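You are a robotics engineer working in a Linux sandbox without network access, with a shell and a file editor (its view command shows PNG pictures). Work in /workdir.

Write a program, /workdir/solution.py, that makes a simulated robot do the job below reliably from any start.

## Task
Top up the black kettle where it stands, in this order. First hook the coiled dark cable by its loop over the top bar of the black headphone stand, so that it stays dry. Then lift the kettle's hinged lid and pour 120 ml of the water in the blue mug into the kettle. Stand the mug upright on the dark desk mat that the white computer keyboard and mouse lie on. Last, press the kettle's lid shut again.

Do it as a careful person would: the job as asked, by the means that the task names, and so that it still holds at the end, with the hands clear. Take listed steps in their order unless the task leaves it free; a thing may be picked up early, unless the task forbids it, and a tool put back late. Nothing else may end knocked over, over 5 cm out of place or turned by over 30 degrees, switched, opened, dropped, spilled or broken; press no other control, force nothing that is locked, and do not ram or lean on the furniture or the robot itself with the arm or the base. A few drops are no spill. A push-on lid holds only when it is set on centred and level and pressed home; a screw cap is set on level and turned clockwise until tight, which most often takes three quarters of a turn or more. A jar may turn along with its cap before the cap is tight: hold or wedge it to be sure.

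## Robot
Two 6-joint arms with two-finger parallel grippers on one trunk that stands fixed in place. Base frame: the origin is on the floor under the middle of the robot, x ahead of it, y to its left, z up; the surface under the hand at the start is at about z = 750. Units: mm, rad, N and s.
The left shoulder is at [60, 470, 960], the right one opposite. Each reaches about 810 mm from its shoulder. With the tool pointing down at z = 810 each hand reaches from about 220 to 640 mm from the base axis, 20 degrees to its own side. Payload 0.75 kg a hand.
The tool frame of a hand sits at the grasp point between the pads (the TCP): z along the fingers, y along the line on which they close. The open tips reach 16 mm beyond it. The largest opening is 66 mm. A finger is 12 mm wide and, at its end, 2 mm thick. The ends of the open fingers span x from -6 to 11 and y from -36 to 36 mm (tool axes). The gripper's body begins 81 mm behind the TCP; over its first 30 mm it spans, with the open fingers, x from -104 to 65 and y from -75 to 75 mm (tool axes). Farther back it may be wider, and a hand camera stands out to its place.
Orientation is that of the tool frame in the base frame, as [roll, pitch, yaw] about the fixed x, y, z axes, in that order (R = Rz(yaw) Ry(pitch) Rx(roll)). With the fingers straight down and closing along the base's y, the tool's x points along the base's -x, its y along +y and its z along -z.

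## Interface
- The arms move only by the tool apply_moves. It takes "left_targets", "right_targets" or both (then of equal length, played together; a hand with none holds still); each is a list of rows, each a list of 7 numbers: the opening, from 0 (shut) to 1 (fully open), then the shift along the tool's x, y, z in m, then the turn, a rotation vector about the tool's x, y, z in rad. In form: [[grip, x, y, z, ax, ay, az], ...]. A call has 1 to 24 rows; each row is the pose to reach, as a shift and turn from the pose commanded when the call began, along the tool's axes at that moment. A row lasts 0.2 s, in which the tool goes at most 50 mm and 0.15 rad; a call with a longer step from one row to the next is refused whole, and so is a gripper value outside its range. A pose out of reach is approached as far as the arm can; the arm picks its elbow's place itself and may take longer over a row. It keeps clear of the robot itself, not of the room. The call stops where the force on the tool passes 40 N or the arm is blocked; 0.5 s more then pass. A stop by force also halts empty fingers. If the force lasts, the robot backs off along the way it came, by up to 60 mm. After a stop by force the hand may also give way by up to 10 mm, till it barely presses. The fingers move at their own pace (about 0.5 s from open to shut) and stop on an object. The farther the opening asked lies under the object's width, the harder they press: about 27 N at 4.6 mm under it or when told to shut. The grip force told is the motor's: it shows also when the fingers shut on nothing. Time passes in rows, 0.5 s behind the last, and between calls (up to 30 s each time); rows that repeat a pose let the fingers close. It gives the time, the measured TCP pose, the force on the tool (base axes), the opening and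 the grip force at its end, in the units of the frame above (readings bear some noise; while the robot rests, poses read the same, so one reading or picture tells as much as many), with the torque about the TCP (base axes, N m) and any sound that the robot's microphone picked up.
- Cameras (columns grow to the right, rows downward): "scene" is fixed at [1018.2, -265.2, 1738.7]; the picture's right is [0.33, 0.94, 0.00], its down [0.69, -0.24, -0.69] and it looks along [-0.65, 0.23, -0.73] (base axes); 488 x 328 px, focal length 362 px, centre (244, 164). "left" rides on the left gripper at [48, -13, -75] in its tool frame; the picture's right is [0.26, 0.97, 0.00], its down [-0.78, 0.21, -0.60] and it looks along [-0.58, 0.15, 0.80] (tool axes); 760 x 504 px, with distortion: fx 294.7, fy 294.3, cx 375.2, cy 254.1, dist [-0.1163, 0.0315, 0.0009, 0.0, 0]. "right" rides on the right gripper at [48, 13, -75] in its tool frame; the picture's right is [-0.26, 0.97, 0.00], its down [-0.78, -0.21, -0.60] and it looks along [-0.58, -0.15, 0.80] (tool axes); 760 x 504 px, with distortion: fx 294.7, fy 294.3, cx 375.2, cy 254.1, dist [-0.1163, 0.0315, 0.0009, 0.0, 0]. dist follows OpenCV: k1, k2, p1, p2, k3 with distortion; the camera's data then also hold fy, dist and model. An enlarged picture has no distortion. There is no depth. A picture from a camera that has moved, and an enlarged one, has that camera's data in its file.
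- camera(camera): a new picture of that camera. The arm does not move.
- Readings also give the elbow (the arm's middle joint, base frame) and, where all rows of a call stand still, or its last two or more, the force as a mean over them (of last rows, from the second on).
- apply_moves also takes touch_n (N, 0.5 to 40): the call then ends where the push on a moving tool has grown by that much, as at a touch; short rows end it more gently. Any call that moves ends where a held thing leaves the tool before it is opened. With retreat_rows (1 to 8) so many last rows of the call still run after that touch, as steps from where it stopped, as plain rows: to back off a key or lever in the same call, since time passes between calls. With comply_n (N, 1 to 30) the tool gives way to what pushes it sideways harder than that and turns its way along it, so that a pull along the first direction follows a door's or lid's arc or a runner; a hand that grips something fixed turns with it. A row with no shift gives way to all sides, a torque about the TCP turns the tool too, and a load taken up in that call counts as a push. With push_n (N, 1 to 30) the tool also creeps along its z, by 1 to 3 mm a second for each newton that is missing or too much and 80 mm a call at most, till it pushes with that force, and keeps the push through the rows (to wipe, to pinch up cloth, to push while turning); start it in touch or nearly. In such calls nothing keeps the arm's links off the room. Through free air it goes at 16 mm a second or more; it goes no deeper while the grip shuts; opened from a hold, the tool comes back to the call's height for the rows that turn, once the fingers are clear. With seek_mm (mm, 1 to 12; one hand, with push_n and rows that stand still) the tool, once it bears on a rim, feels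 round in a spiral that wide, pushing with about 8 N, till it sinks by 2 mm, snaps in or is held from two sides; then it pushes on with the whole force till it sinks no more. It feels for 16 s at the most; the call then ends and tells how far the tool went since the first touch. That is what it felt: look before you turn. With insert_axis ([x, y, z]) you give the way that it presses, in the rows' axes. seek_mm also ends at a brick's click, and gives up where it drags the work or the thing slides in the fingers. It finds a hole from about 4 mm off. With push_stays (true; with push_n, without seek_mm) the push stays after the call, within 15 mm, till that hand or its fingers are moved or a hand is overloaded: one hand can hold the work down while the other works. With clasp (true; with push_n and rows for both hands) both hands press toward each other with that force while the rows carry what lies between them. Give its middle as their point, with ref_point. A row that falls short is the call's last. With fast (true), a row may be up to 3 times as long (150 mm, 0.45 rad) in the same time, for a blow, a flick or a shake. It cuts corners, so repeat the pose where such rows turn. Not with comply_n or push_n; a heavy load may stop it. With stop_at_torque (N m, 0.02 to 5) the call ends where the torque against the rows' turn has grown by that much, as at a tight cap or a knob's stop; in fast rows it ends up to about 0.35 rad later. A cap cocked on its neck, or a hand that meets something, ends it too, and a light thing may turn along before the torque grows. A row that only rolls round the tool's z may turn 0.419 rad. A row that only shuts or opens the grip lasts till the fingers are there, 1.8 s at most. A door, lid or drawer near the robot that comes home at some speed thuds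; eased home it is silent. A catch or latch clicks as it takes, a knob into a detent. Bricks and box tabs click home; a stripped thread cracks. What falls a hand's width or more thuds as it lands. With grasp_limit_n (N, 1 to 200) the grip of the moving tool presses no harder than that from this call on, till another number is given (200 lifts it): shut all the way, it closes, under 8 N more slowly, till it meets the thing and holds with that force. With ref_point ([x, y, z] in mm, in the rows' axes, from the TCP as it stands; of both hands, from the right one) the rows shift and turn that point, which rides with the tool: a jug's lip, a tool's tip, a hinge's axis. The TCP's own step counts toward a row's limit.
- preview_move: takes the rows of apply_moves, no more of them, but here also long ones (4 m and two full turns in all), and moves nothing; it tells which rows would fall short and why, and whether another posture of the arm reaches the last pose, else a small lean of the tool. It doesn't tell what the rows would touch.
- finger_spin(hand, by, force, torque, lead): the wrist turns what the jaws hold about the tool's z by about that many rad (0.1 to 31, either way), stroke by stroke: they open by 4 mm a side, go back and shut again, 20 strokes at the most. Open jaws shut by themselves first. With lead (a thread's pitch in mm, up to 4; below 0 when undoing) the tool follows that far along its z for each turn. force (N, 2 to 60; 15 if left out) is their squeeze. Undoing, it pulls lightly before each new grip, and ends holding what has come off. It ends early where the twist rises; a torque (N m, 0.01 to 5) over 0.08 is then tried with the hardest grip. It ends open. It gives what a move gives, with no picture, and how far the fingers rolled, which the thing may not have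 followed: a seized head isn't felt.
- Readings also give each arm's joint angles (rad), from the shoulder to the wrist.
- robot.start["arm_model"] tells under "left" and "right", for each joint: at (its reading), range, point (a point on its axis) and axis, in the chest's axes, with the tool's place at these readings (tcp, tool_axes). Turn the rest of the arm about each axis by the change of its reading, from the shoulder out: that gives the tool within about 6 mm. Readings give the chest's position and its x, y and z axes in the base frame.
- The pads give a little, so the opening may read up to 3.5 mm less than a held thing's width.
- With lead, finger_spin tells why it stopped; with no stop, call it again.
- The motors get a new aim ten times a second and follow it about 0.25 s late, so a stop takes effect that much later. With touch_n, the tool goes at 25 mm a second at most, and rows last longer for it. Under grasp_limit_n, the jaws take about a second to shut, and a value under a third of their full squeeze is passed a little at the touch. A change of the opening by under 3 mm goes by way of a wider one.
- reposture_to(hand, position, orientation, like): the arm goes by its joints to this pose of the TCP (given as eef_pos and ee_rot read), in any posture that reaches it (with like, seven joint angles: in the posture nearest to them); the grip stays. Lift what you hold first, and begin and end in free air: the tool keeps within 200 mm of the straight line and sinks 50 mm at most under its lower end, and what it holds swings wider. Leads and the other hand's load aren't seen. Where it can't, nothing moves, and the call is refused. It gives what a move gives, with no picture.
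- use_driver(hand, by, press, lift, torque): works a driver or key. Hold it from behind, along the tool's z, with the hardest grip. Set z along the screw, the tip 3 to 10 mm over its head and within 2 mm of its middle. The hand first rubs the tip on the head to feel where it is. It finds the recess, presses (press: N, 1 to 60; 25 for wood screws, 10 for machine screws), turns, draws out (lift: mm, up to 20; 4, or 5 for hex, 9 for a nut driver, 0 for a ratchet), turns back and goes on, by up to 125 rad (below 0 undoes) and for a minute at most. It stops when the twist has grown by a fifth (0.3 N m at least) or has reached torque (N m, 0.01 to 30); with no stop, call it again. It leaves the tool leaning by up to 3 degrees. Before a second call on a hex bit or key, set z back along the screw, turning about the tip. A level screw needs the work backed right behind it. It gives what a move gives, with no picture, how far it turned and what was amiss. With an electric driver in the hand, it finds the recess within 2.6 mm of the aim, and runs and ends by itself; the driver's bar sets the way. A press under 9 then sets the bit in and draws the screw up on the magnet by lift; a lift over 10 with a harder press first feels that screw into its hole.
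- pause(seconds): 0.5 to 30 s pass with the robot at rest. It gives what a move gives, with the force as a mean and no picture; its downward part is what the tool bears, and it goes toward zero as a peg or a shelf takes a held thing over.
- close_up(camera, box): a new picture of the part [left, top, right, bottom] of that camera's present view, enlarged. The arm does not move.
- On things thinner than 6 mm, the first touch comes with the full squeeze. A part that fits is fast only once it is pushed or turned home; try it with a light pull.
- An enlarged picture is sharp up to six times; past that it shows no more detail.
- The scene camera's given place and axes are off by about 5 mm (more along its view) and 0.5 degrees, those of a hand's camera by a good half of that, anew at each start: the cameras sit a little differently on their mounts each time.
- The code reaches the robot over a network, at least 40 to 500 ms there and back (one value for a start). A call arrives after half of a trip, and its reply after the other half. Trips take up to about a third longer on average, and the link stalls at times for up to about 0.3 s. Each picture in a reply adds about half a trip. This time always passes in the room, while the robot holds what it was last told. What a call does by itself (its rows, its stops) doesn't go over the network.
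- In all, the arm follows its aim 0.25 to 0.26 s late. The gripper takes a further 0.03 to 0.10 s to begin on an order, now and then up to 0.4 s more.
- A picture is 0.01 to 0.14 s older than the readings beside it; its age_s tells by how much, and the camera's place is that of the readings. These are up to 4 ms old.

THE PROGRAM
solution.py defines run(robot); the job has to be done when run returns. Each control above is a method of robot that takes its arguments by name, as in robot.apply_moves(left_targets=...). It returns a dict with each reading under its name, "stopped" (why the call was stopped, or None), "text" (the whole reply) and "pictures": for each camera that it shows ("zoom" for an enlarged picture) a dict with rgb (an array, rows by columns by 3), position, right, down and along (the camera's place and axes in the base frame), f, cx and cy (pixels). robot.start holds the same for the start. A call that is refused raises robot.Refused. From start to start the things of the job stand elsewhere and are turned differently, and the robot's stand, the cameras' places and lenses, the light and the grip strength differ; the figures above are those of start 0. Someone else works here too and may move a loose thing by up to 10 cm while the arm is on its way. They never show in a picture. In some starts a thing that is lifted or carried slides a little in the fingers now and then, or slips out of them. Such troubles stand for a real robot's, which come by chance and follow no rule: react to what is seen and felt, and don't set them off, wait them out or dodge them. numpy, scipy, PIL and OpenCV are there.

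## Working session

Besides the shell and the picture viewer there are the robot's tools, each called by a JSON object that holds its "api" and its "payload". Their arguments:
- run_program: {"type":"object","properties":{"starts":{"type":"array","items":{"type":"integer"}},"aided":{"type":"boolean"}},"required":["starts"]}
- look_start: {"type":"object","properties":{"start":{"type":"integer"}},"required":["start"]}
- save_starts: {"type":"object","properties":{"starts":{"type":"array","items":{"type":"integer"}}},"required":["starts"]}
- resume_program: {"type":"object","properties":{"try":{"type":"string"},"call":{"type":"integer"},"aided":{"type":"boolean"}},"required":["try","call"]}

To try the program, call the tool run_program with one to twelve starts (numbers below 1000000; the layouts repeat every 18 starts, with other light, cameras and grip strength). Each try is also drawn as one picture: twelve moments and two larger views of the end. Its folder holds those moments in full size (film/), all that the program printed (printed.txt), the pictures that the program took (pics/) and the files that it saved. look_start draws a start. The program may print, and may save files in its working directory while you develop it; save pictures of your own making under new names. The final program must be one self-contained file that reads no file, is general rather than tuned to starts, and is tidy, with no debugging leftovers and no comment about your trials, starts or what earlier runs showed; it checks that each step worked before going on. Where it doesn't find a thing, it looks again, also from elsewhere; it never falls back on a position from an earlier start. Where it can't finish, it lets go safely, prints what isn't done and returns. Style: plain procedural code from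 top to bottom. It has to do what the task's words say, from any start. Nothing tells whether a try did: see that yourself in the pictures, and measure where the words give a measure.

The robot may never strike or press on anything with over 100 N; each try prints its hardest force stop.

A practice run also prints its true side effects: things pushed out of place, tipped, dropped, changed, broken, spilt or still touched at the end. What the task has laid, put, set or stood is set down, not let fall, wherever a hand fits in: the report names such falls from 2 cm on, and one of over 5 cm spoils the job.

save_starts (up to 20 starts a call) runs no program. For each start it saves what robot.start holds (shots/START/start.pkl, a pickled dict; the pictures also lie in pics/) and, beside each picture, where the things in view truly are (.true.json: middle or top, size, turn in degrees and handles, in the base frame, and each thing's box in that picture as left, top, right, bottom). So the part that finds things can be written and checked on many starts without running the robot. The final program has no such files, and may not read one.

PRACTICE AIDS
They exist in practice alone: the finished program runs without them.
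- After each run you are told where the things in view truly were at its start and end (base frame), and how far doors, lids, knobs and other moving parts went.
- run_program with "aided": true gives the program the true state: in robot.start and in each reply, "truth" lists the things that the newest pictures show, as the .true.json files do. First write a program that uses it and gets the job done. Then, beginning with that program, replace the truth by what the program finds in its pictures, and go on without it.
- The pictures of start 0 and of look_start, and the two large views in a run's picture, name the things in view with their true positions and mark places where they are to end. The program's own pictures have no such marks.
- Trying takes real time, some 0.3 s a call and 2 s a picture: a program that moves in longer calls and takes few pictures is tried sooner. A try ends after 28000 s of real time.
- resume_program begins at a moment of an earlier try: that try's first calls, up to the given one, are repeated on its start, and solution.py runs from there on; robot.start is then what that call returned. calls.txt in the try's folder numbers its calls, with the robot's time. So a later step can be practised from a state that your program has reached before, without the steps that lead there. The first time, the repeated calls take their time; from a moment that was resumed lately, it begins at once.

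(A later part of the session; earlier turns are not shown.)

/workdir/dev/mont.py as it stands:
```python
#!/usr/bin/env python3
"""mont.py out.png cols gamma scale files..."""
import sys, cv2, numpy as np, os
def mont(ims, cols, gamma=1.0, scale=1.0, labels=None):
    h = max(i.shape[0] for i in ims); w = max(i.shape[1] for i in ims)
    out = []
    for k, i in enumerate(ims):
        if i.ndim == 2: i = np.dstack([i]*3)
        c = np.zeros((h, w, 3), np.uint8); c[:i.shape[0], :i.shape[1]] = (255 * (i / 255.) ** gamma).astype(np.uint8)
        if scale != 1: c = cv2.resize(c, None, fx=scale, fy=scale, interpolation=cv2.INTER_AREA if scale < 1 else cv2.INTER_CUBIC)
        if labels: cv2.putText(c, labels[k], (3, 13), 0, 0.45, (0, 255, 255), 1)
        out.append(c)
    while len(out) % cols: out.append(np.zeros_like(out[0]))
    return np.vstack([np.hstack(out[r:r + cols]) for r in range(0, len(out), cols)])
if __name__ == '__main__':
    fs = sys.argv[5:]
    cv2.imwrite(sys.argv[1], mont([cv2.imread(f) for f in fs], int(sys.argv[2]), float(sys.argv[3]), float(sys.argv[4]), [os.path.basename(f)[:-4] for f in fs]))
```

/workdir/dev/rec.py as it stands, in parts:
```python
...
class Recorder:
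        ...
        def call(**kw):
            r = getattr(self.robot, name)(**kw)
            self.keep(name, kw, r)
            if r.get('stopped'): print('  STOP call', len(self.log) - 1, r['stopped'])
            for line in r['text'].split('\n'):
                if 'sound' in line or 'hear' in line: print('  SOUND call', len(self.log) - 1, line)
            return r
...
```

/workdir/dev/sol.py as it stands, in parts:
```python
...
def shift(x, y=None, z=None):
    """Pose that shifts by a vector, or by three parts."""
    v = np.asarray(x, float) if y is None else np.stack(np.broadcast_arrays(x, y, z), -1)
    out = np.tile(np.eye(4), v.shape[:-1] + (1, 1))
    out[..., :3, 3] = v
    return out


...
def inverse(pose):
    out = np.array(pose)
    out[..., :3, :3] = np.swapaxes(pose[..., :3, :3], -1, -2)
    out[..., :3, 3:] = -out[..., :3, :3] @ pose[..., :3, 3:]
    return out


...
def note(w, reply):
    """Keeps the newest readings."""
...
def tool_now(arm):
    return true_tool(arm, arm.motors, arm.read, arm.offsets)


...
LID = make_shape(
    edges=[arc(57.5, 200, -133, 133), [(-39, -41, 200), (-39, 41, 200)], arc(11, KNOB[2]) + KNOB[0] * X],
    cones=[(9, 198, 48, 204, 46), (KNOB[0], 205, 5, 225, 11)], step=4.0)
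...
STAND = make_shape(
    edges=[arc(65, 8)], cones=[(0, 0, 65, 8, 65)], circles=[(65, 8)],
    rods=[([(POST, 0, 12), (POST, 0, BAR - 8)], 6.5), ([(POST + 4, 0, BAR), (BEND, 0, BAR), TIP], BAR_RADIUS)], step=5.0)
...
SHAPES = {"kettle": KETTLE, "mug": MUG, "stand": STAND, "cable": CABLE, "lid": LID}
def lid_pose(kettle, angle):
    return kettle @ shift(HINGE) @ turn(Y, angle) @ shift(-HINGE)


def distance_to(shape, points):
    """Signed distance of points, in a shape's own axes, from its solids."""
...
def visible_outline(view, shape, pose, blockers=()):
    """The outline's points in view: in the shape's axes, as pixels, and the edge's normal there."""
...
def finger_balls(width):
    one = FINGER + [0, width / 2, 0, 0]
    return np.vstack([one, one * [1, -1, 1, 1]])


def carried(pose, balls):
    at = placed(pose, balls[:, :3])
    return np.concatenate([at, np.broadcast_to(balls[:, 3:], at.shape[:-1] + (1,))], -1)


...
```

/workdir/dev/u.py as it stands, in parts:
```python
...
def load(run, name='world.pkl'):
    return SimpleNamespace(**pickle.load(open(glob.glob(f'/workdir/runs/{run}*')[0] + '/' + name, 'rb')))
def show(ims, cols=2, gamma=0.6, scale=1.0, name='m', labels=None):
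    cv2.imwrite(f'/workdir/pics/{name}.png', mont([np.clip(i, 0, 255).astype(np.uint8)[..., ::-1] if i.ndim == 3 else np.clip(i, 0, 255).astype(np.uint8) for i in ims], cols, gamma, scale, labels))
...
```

{"api": "run_program", "payload": {"starts": [2], "aided": true}}

```text
start 2: the program ran to its end; ended at 268 s after 109 calls; force stops 0; side effects: mug blue is still touched; picture: runs/013_start2/film.png
truly, at the start (base frame, mm): coiled cable middle [328.0, -363.0, 757.0], turned 87.0 degrees; headphone stand top [476.0, -439.0, 1020.0], turned -171.0 degrees; kettle lid middle [367.0, -39.0, 949.0], turned to -0.0 degrees (shut 0.0, open 82.0); mug middle [364.0, 172.0, 797.0], turned 88.0 degrees; kettle middle [379.0, -64.0, 848.0], turned -64.0 degrees; desk mat middle [716.0, 255.0, 751.0], turned -91.0 degrees; kettle switch middle [303.0, -129.0, 772.0], turned to -0.0 degrees (shut 0.0, open 14.0)
truly, at the end (base frame, mm): coiled cable middle [486.0, -439.0, 978.0], turned 12.0 degrees; headphone stand top [480.0, -435.0, 1020.0], turned -177.0 degrees; kettle lid middle [389.0, -84.0, 1006.0], turned to 81.8 degrees (shut 0.0, open 82.0); mug middle [428.0, 31.0, 1023.0], turned 28.0 degrees; kettle middle [379.0, -65.0, 848.0], turned -64.0 degrees; desk mat middle [716.0, 255.0, 751.0], turned -91.0 degrees; kettle switch middle [303.0, -129.0, 772.0], turned to 0.0 degrees (shut 0.0, open 14.0)
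truly, parts that move: kettle lid turns from 0 (shut) to 82 (open) degrees: -0 at the start, -0 to 81.8 on the way, 81.8 at the end; kettle switch turns from 0 (shut) to 14 (open) degrees: -0 at the start, -0 to -0 on the way, 0 at the end; right ctrl key slides from 0 (shut) to 2 (open) mm: -0 at the start, -0 to -0 on the way, -0 at the end; arrow left key slides from 0 (shut) to 2 (open) mm: -0 at the start, -0 to -0 on the way, -0 at the end; arrow down key slides from 0 (shut) to 2 (open) mm: -0 at the start, -0 to -0 on the way, -0 at the end; menu key slides from 0 (shut) to 2 (open) mm: -0 at the start, -0 to -0 on the way, -0 at the end; arrow right key slides from 0 (shut) to 2 (open) mm: -0 at the start, -0 to -0 on the way, -0 at the end; right alt key slides from 0 (shut) to 2 (open) mm: -0 at the start, -0 to -0 on the way, -0 at the end
-65.0, 848.0], 'yaw': -64.0, 'tilt': 0}) (0.1s)
     [97] travel 45 right -> True (0.0s)
     [98] watch 150 right -> True (0.1s)
     [98] fit_kettle -> (True, np.float64(0.51), array([357.43, -38.22, -63.16]), np.float64(78.9), {'centre': [389.0, -84.0, 1006.0], 'now': 81.8}) (0.1s)
     [99] travel right -> True (0.0s)
     [100] travel 18 left -> True (0.0s)
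     [101] seat_mug left -> (True, np.float64(34.8), array([  4.8 ,  34.48, -11.42]), array([ 0.57,  0.03, -0.82]), array([419.89,  49.88,  37.45]), {'centre': [426.0, 32.0, 1022.0], 'yaw': 29.0, 'tilt': 35}) (0.1s)
     [101] confirm kettle -> (np.False_, np.float64(0.13), array([357.43, -38.22, -63.16]), np.float64(754.8), {'centre': [379.0, -65.0, 848.0], 'yaw': -64.0, 'tilt': 0}) (0.1s)
     [102] travel 45 right -> True (0.0s)
     [103] watch 150 right -> True (0.1s)
     [103] fit_kettle -> (True, np.float64(0.51), array([357.48, -38.68, -63.22]), np.float64(78.9), {'centre': [389.0, -84.0, 1006.0], 'now': 81.8}) (0.1s)
     [104] travel right -> True (0.0s)
     [105] travel 18 left -> True (0.0s)
     [106] seat_mug left -> (True, np.float64(35.0), array([  4.86,  34.47, -11.44]), array([ 0.57,  0.03, -0.82]), array([420.34,  50.22,  36.7 ]), {'centre': [427.0, 32.0, 1023.0], 'yaw': 28.0, 'tilt': 35}) (0.1s)
     [106] confirm kettle -> (np.False_, np.float64(0.11), array([357.48, -38.68, -63.22]), np.float64(755.2), {'centre': [379.0, -65.0, 848.0], 'yaw': -64.0, 'tilt': 0}) (0.1s)
     [107] travel 45 right -> True (0.0s)
     [108] watch 150 right -> True (0.1s)
     [108] fit_kettle -> (True, np.float64(0.49), array([357.82, -40.01, -63.79]), np.float64(79.1), {'centre': [389.0, -84.0, 1006.0], 'now': 81.8}) (0.1s)
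     [109] travel right -> True (0.0s)
Traceback (most recent call last):
  File "solution.py", line 1854, in run
    print('==', step); globals()[step](w)
                       ~~~~~~~~~~~~~~~^^^
  File "solution.py", line 1729, in top_up
    pour(w, arm, water, full - TOP_UP)
    ~~~~^^^^^^^^^^^^^^^^^^^^^^^^^^^^^^
  File "solution.py", line 1689, in pour
    reached = tip(w, arm, over_kettle(w, arm), tilt_to_keep(keep + spare) + lag)
                          ~~~~~~~~~~~^^^^^^^^
  File "solution.py", line 1819, in g
    t0 = time.process_time(); r = f(*a, **k)
                                  ~^^^^^^^^^
  File "solution.py", line 1647, in over_kettle
    raise RuntimeError("the mug can't be brought over the kettle")
RuntimeError: the mug can't be brought over the kettle
```

```bash
cd /workdir/dev; cat > pr.sh <<'EOF'
#!/bin/bash
sed -E "s/np\.float64\(([^)]*)\)/\1/g; s/array\(//g; s/\]\)/]/g; s/np\.True_/T/g; s/np\.False_/F/g; s/ +/ /g; s/\.0([],}])/\1/g; s/'//g; s/ \(0\.[0-9]s\)//" /workdir/runs/$1*/printed.txt | cut -c1-230
EOF
chmod +x pr.sh; ./pr.sh 013 | head -100
```

```text
== survey
 [41] calibrate -> 0.789610385375795 (1.1s)
== find_things
 [41] find_mat -> ([541., 0., 750.], [ 1. , -0.01, 0. ], (-292, 600.0)) (6.7s)
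 [41] calibrate -> 0.44733557956263326 (1.9s)
 [41] search kettle -> ([356.67, -33.01, -63.73], 0.68, {centre: [379, -64, 848], yaw: -64, tilt: 0}) (3.1s)
 [41] search mug -> ([355.87, 158.13, 88.42], 0.66, {centre: [364, 172, 797], yaw: 88, tilt: 0}) (1.9s)
 [41] search stand -> ([ 472.92, -451.5 , 98.37], 0.74, {top: [476, -439, 1020], yaw: -171}) (1.7s)
 [41] search cable -> ([ 320.64, -380.62, 86.53], 0.7, {centre: [328, -363, 757], yaw: 87, tilt: 0}) (2.2s)
CHECKPOINT find_things call 41
== hang_cable
 [41] plan_cable right -> [ 0.58 0.33 -0.74] (8.2s)
 [42] travel right -> True
 [43] confirm cable -> (T, 0.65, [ 319.7 , -383.86, 86.99], 750.7, {centre: [328, -363, 757], yaw: 87, tilt: 0})
 [44] glide 10 right -> (None, off, [-2.23, 0.39, -0.11], F, [-5.6, 0.8, 7], w, 38.0)
 [45] confirm cable -> (T, 0.56, [ 319.76, -386.39, 87.14], 750.1, {centre: [328, -363, 757], yaw: 87, tilt: 0})
 [46] glide 10 right -> (None, off, [ 0.2 , -0.32, 1.6 ], F, [-9.4, 2.2, 12.1], w, 38.1)
 [47] grip 0 right -> 11.5
 [48] glide 12 right -> (None, off, [ 0.3 , -1.45, -0.63], F, [-1.2, 1.2, -12.2], w, 11.5)
 [49] seat_cable right -> (True, 0.47, [ 9.06, -30.52, 17.17], [-0.66, 0.03, -0.75], {centre: [335, -375, 827], yaw: 71, tilt: 1})
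 [51] travel 30 right -> True
 [52] seat_cable right -> (True, 0.48, [ 10.68, -31.31, 14.43], [-0.66, 0.05, -0.75], {centre: [478, -345, 1029], yaw: 28, tilt: 79})
 [52] confirm stand -> (T, 0.68, [ 472.32, -449.35, 95.6 ], 748.5, {top: [476, -439, 1020], yaw: -171})
 [53] glide 8 right -> (None, off, [ 0.03, -0.26, -1.26], F, [13.7, 10.9, 3], w, 11.4)
 [54] seat_cable right -> (True, 0.45, [ 11.41, -31.44, 13.29], [-0.67, 0.05, -0.74], {centre: [483, -362, 1016], yaw: 25, tilt: 78})
 [54] confirm stand -> (T, 0.63, [ 472.7 , -449.44, 95.19], 747.3, {top: [476, -439, 1020], yaw: -171})
 [55] glide 8 right -> (None, off, [-1.31, 0.12, 0.39], F, [13.9, 8.9, 0.6], w, 11.4)
 [56] grip 22.0 right -> 22.3
 [57] glide 8 right -> (None, off, [0.78, 1.47, 0.76], F, [0.4, -2.2, -8.7], w, 22.3)
 [58] travel 45 right -> True
 [59] watch 130 right -> True
 [59] confirm stand -> (T, 0.54, [ 475.66, -446.6 , 91.09], 747.1, {top: [480, -435, 1020], yaw: -177})
 [59] hanging_support -> 0.36342017335421317
 [60] travel right -> True
CHECKPOINT hang_cable call 60
== open_lid
 [60] swings 0.0 1.3962634015954636 left -> (-inf, False)
 [60] swings 0.0 1.3962634015954636 right -> (-0.15, [345., 24., -6.])
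 [61] travel left -> True
 [63] travel right -> True
 [64] confirm kettle -> (T, 0.67, [357.08, -34.12, -63.06], 753.5, {centre: [379, -64, 848], yaw: -64, tilt: 0})
 [65] glide 10 right -> (None, off, [-1.39, 1.26, 0.61], F, [1.6, 0.6, 6.6], w, 48.7)
 [66] confirm kettle -> (T, 0.67, [356.92, -33.99, -63.92], 754, {centre: [379, -64, 848], yaw: -64, tilt: 0})
 [67] glide 10 right -> (None, off, [-0.83, 0.75, -0.44], F, [3, 2, 6.5], w, 48.7)
 [68] grip 0 right -> 20.8
 [71] glide 8 right -> (None, off, [ 0.92, -1.16, -1.77], F, [-1.3, 1.3, 2.3], w, 20.9)
 [72] grip 48.0 right -> 47.9
 [73] glide 10 right -> (None, off, [ 0.93, -0.9 , -1.3 ], F, [-6, -0.9, -5.5], w, 47.9)
 [74] travel 45 right -> True
 [75] watch 150 right -> True
 [75] fit_kettle -> (True, 0.52, [358.27, -36.77, -63.39], 79.5, {centre: [389, -84, 1006], now: 81.8})
 [77] travel right -> True
CHECKPOINT open_lid call 77
== top_up
 [78] travel 45 left -> True
 [79] watch 110 left -> True
 [79] confirm mug -> (T, 0.6, [356.77, 159.03, 87.57], 749.1, {centre: [364, 172, 797], yaw: 88, tilt: 0})
 [80] water_level -> (52.875, 0.07926202856976053)
 [80] gauge left -> 180.42987876702387
 [80] plan_mug True left -> -0.1 (2.7s)
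 [80] plan_mug True left -> -0.1 (2.5s)
 [82] travel left -> True
 [83] confirm mug -> (T, 0.62, [353.99, 157.23, 86.69], 749.1, {centre: [364, 172, 797], yaw: 88, tilt: 0})
 [84] glide 10 left -> (None, off, [-0.81, -0.2 , 1.63], F, [1.2, -2.2, 5.6], w, 44.3)
 [85] confirm mug -> (T, 0.61, [353.72, 157.76, 86.88], 751.3, {centre: [364, 172, 797], yaw: 88, tilt: 0})
 [86] glide 10 left -> (None, off, [-0.2 , -0.04, 0.56], F, [0.8, -2.6, 6.2], w, 44.3)
 [87] grip 0 left -> 8.4
 [88] glide 4 left -> (None, off, [-1.09, 0.56, -7.11], F, [0.6, -0.8, -16], w, 7.7)
 [89] seat_mug left -> (True, 2.4, [ 5.1 , 34.37, -11.88], [ 0.58, 0.02, -0.81], [356.21, 163.86, 96.17], {centre: [368, 177, 807], yaw: 89, tilt: 3})
 [90] glide 8 left -> (None, off, [-1.59, 1.09, -2.27], F, [2.8, -2.3, -15.8], w, 7.7)
 [91] seat_mug left -> (True, 1.1, [ 4.57, 34.51, -10.85], [ 0.56, 0.02, -0.83], [359.91, 164.23, 96.77], {centre: [369, 178, 844], yaw: 89, tilt: 2})
 [95] travel 18 left -> True
 [96] seat_mug left -> (True, 35.3, [ 4.71, 34.53, -11.3 ], [ 0.57, 0.03, -0.82], [421.25, 51.55, 36.72], {centre: [428, 33, 1019], yaw: 28, tilt: 35})
 [96] confirm kettle -> (F, 0.09, [358.27, -36.77, -63.39], 754.7, {centre: [379, -65, 848], yaw: -64, tilt: 0})
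 [97] travel 45 right -> True
 [98] watch 150 right -> True
 [98] fit_kettle -> (True, 0.51, [357.43, -38.22, -63.16], 78.9, {centre: [389, -84, 1006], now: 81.8})
 [99] travel right -> True
 [100] travel 18 left -> True
 [101] seat_mug left -> (True, 34.8, [ 4.8 , 34.48, -11.42], [ 0.57, 0.03, -0.82], [419.89, 49.88, 37.45], {centre: [426, 32, 1022], yaw: 29, tilt: 35})
 [101] confirm kettle -> (F, 0.13, [357.43, -38.22, -63.16], 754.8, {centre: [379, -65, 848], yaw: -64, tilt: 0})
 [102] travel 45 right -> True
 [103] watch 150 right -> True
 [103] fit_kettle -> (True, 0.51, [357.48, -38.68, -63.22], 78.9, {centre: [389, -84, 1006], now: 81.8})
 [104] travel right -> True
 [105] travel 18 left -> True
 [106] seat_mug left -> (True, 35, [ 4.86, 34.47, -11.44], [ 0.57, 0.03, -0.82], [420.34, 50.22, 36.7 ], {centre: [427, 32, 1023], yaw: 28, tilt: 35})
 [106] confirm kettle -> (F, 0.11, [357.48, -38.68, -63.22], 755.2, {centre: [379, -65, 848], yaw: -64, tilt: 0})
 [107] travel 45 right -> True
 [108] watch 150 right -> True
 [108] fit_kettle -> (True, 0.49, [357.82, -40.01, -63.79], 79.1, {centre: [389, -84, 1006], now: 81.8})
 [109] travel right -> True
Traceback (most recent call last):
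 File "solution.py", line 1854, in run
 print(==, step); globals()[step](w)
 ~~~~~~~~~~~~~~~^^^
 File "solution.py", line 1729, in top_up
 pour(w, arm, water, full - TOP_UP)
 ~~~~^^^^^^^^^^^^^^^^^^^^^^^^^^^^^^
 File "solution.py", line 1689, in pour
```

View /workdir/runs/013_start2/film.png

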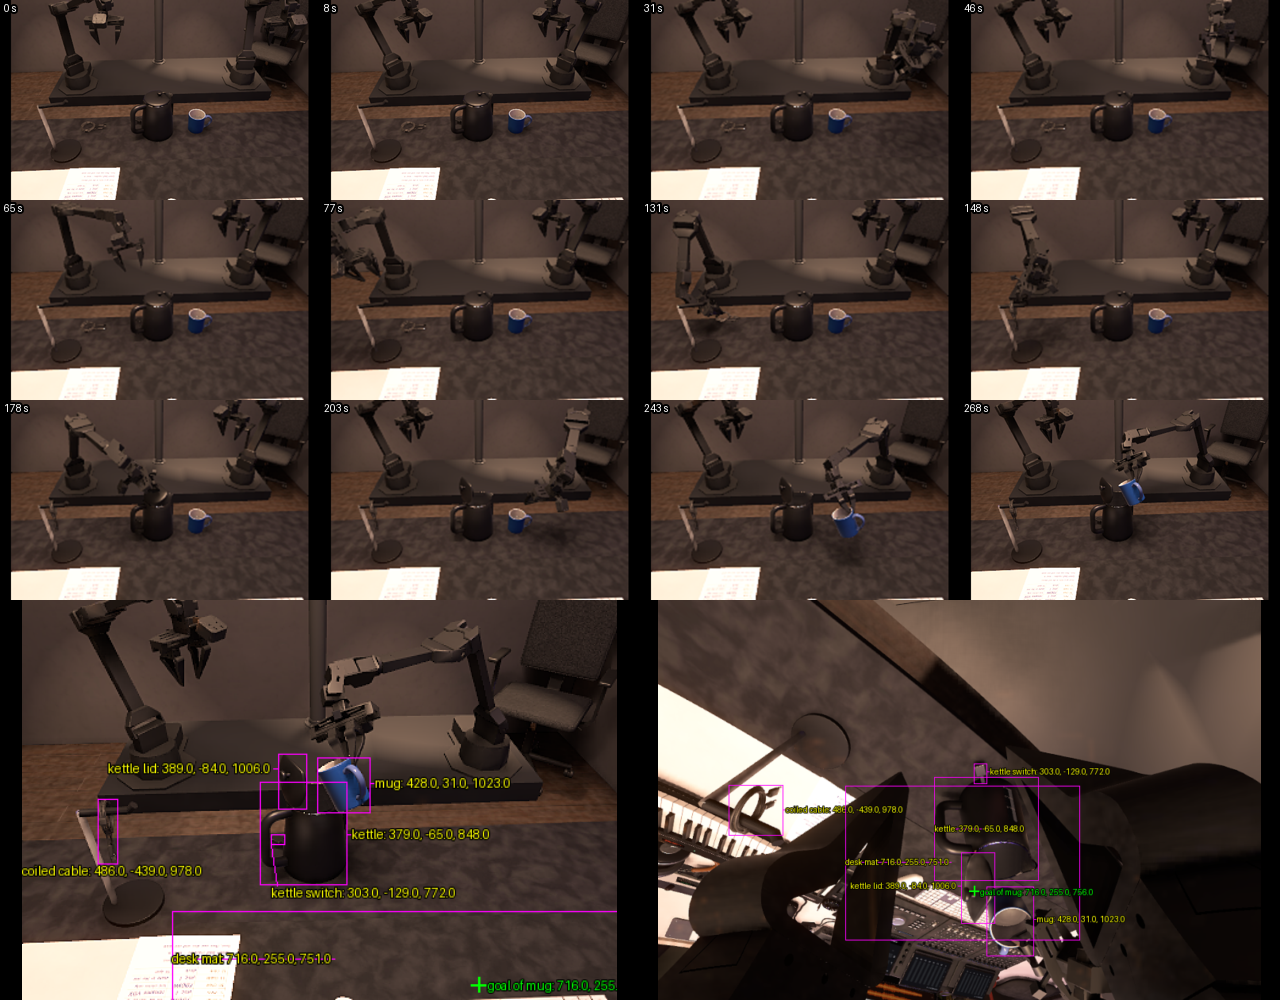

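```bash
cd /workdir/dev; cat > sh.py <<'EOF'
#!/usr/bin/env python3
"""sh.py run call... : the program's views with the things drawn in"""
from u import *
def shots(run): return pickle.load(open(glob.glob(f'/workdir/runs/{run}*')[0] + '/shots.pkl', 'rb'))
def drawn(v, later=None, gamma=0.6):
    src = later or v
    parts = []
    held = [l[0] for l in src.loads.values() if l]
    for n, p in src.things.items():
        if n not in held: parts.append((SHAPES[n], p))
    if 'kettle' in src.things: parts.append((LID, lid_pose(src.things['kettle'], src.lid)))
    if v.camera != 'scene' and src.loads[v.camera]: parts.append((SHAPES[src.loads[v.camera][0]], v.tool @ src.loads[v.camera][1]))
    im = (255 * (v.rgb / 255.) ** gamma).astype(np.uint8)
    for shape, pose in parts:
        for u_, v_ in visible_outline(v, shape, pose)[1]: im[int(round(v_)), int(round(u_))] = (0, 255, 0)
    return im
if __name__ == '__main__':
    S = shots(sys.argv[1]); calls = list(map(int, sys.argv[2:]))
    ims = [drawn(v, S[min(k + 1, len(S) - 1)] if os.environ.get('LATER') else None) for k, v in enumerate(S) if v.call in calls]
    n = len(ims)
    show(ims, 2 if n <= 4 else 3, 1.0, 1.0 if n <= 4 else 0.72, labels=[str(v.call) for v in S if v.call in calls])
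EOF
python3 sh.py 013 45 49 52 54 59 96 75 98 91
```

```text
(no output)
```

View /workdir/pics/m.png

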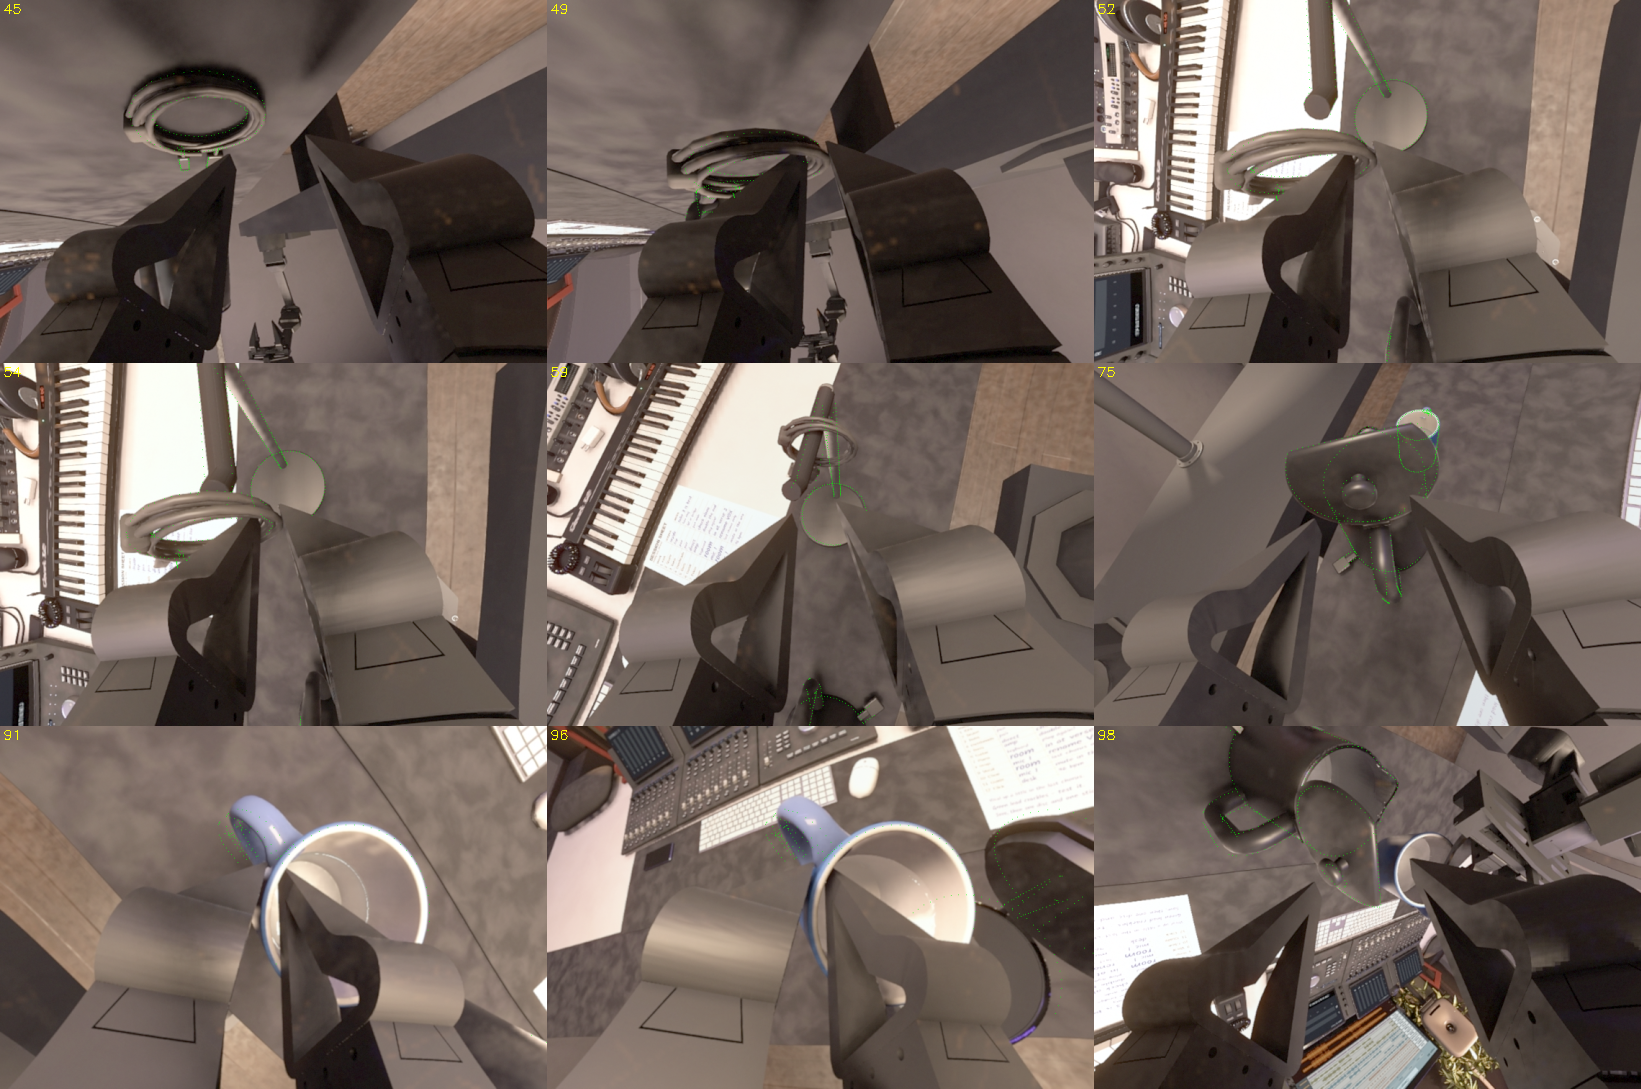

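```bash
cd /workdir/dev; cat > t23.py <<'EOF'
from sh import *
run = sys.argv[1]
S = {v.call: v for v in shots(run)}
w = load(run, 'hang_cable.pkl'); R = w.arms['right']
log = pickle.load(open(glob.glob(f'/workdir/runs/{run}*')[0] + '/log.pkl', 'rb'))
stand = S[59].things['stand']; hold = S[54].loads['right'][1]
for k in (53, 55, 56, 57):
    note(w, log[k][2]); T = tool_now(R)
    b = carried(inverse(stand) @ T, finger_balls(R.width)); d = distance_to(STAND, b[:, :3]) - b[:, 3]
    print(k, 'tcp in stand', (inverse(stand) @ T)[:3, 3], 'z', (inverse(stand) @ T)[:3, 2], 'y', (inverse(stand) @ T)[:3, 1], 'ring', (inverse(stand) @ T @ hold @ shift(0, 0, 6))[:3, 3], 'gap', d.min(), finger_balls(R.width)[d.argmin()], b[d.argmin()])
    print([ (t['name'], t.get('top', t.get('centre')), t.get('yaw')) for t in log[k][2].get('truth', []) if 'stand' in t['name'] or 'cable' in t['name']])
show([drawn(S[54], S[59])[50:300, 150:450], S[59].rgb[0:250, 230:530]], 2, 1, 2.5)
EOF
python3 t23.py 013
```

```text
53 tcp in stand [ 88.56  33.52 281.62] z [-0.57 -0.16 -0.81] y [-0.14  0.98 -0.1 ] ring [ 81.94   0.95 280.56] gap 16.476615430708968 [ 7.62 -7.15 14.    1.3 ] [ 75.47  23.72 275.47   1.3 ]
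[('coiled cable', [483.0, -361.0, 1016.0], 25.0), ('headphone stand', [476.0, -439.0, 1020.0], -171.0), ('headphone stand', [477.0, -448.0, 890.0], -171.0)]
55 tcp in stand [ 24.84  33.83 258.91] z [-0.56 -0.14 -0.81] y [-0.14  0.99 -0.08] ring [ 18.23   1.3  257.02] gap 7.604680682425371 [-13.2  -18.98 -37.     9.31] [ 59.18  21.4  282.78   9.31]
[('coiled cable', [488.0, -425.0, 992.0], 26.0), ('headphone stand', [477.0, -438.0, 1020.0], -173.0), ('headphone stand', [478.0, -447.0, 890.0], -173.0)]
56 tcp in stand [ 23.69  33.44 259.69] z [-0.57 -0.15 -0.81] y [-0.15  0.99 -0.08] ring [ 17.2    0.88 257.87] gap 3.7377970048120197 [-13.2  -24.43 -37.     9.31] [ 58.93  15.82 283.95   9.31]
[('coiled cable', [486.0, -439.0, 978.0], 12.0), ('headphone stand', [480.0, -435.0, 1020.0], -177.0), ('headphone stand', [481.0, -443.0, 890.0], -177.0)]
57 tcp in stand [ 59.01  41.39 309.14] z [-0.56 -0.16 -0.81] y [-0.15  0.98 -0.08] ring [ 52.76   8.78 307.45] gap 28.302309383884726 [ -4.38 -12.6   14.     1.3 ] [ 56.65  27.16 296.27   1.3 ]
[('coiled cable', [486.0, -439.0, 978.0], 12.0), ('headphone stand', [480.0, -435.0, 1020.0], -177.0), ('headphone stand', [481.0, -443.0, 890.0], -177.0)]
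```

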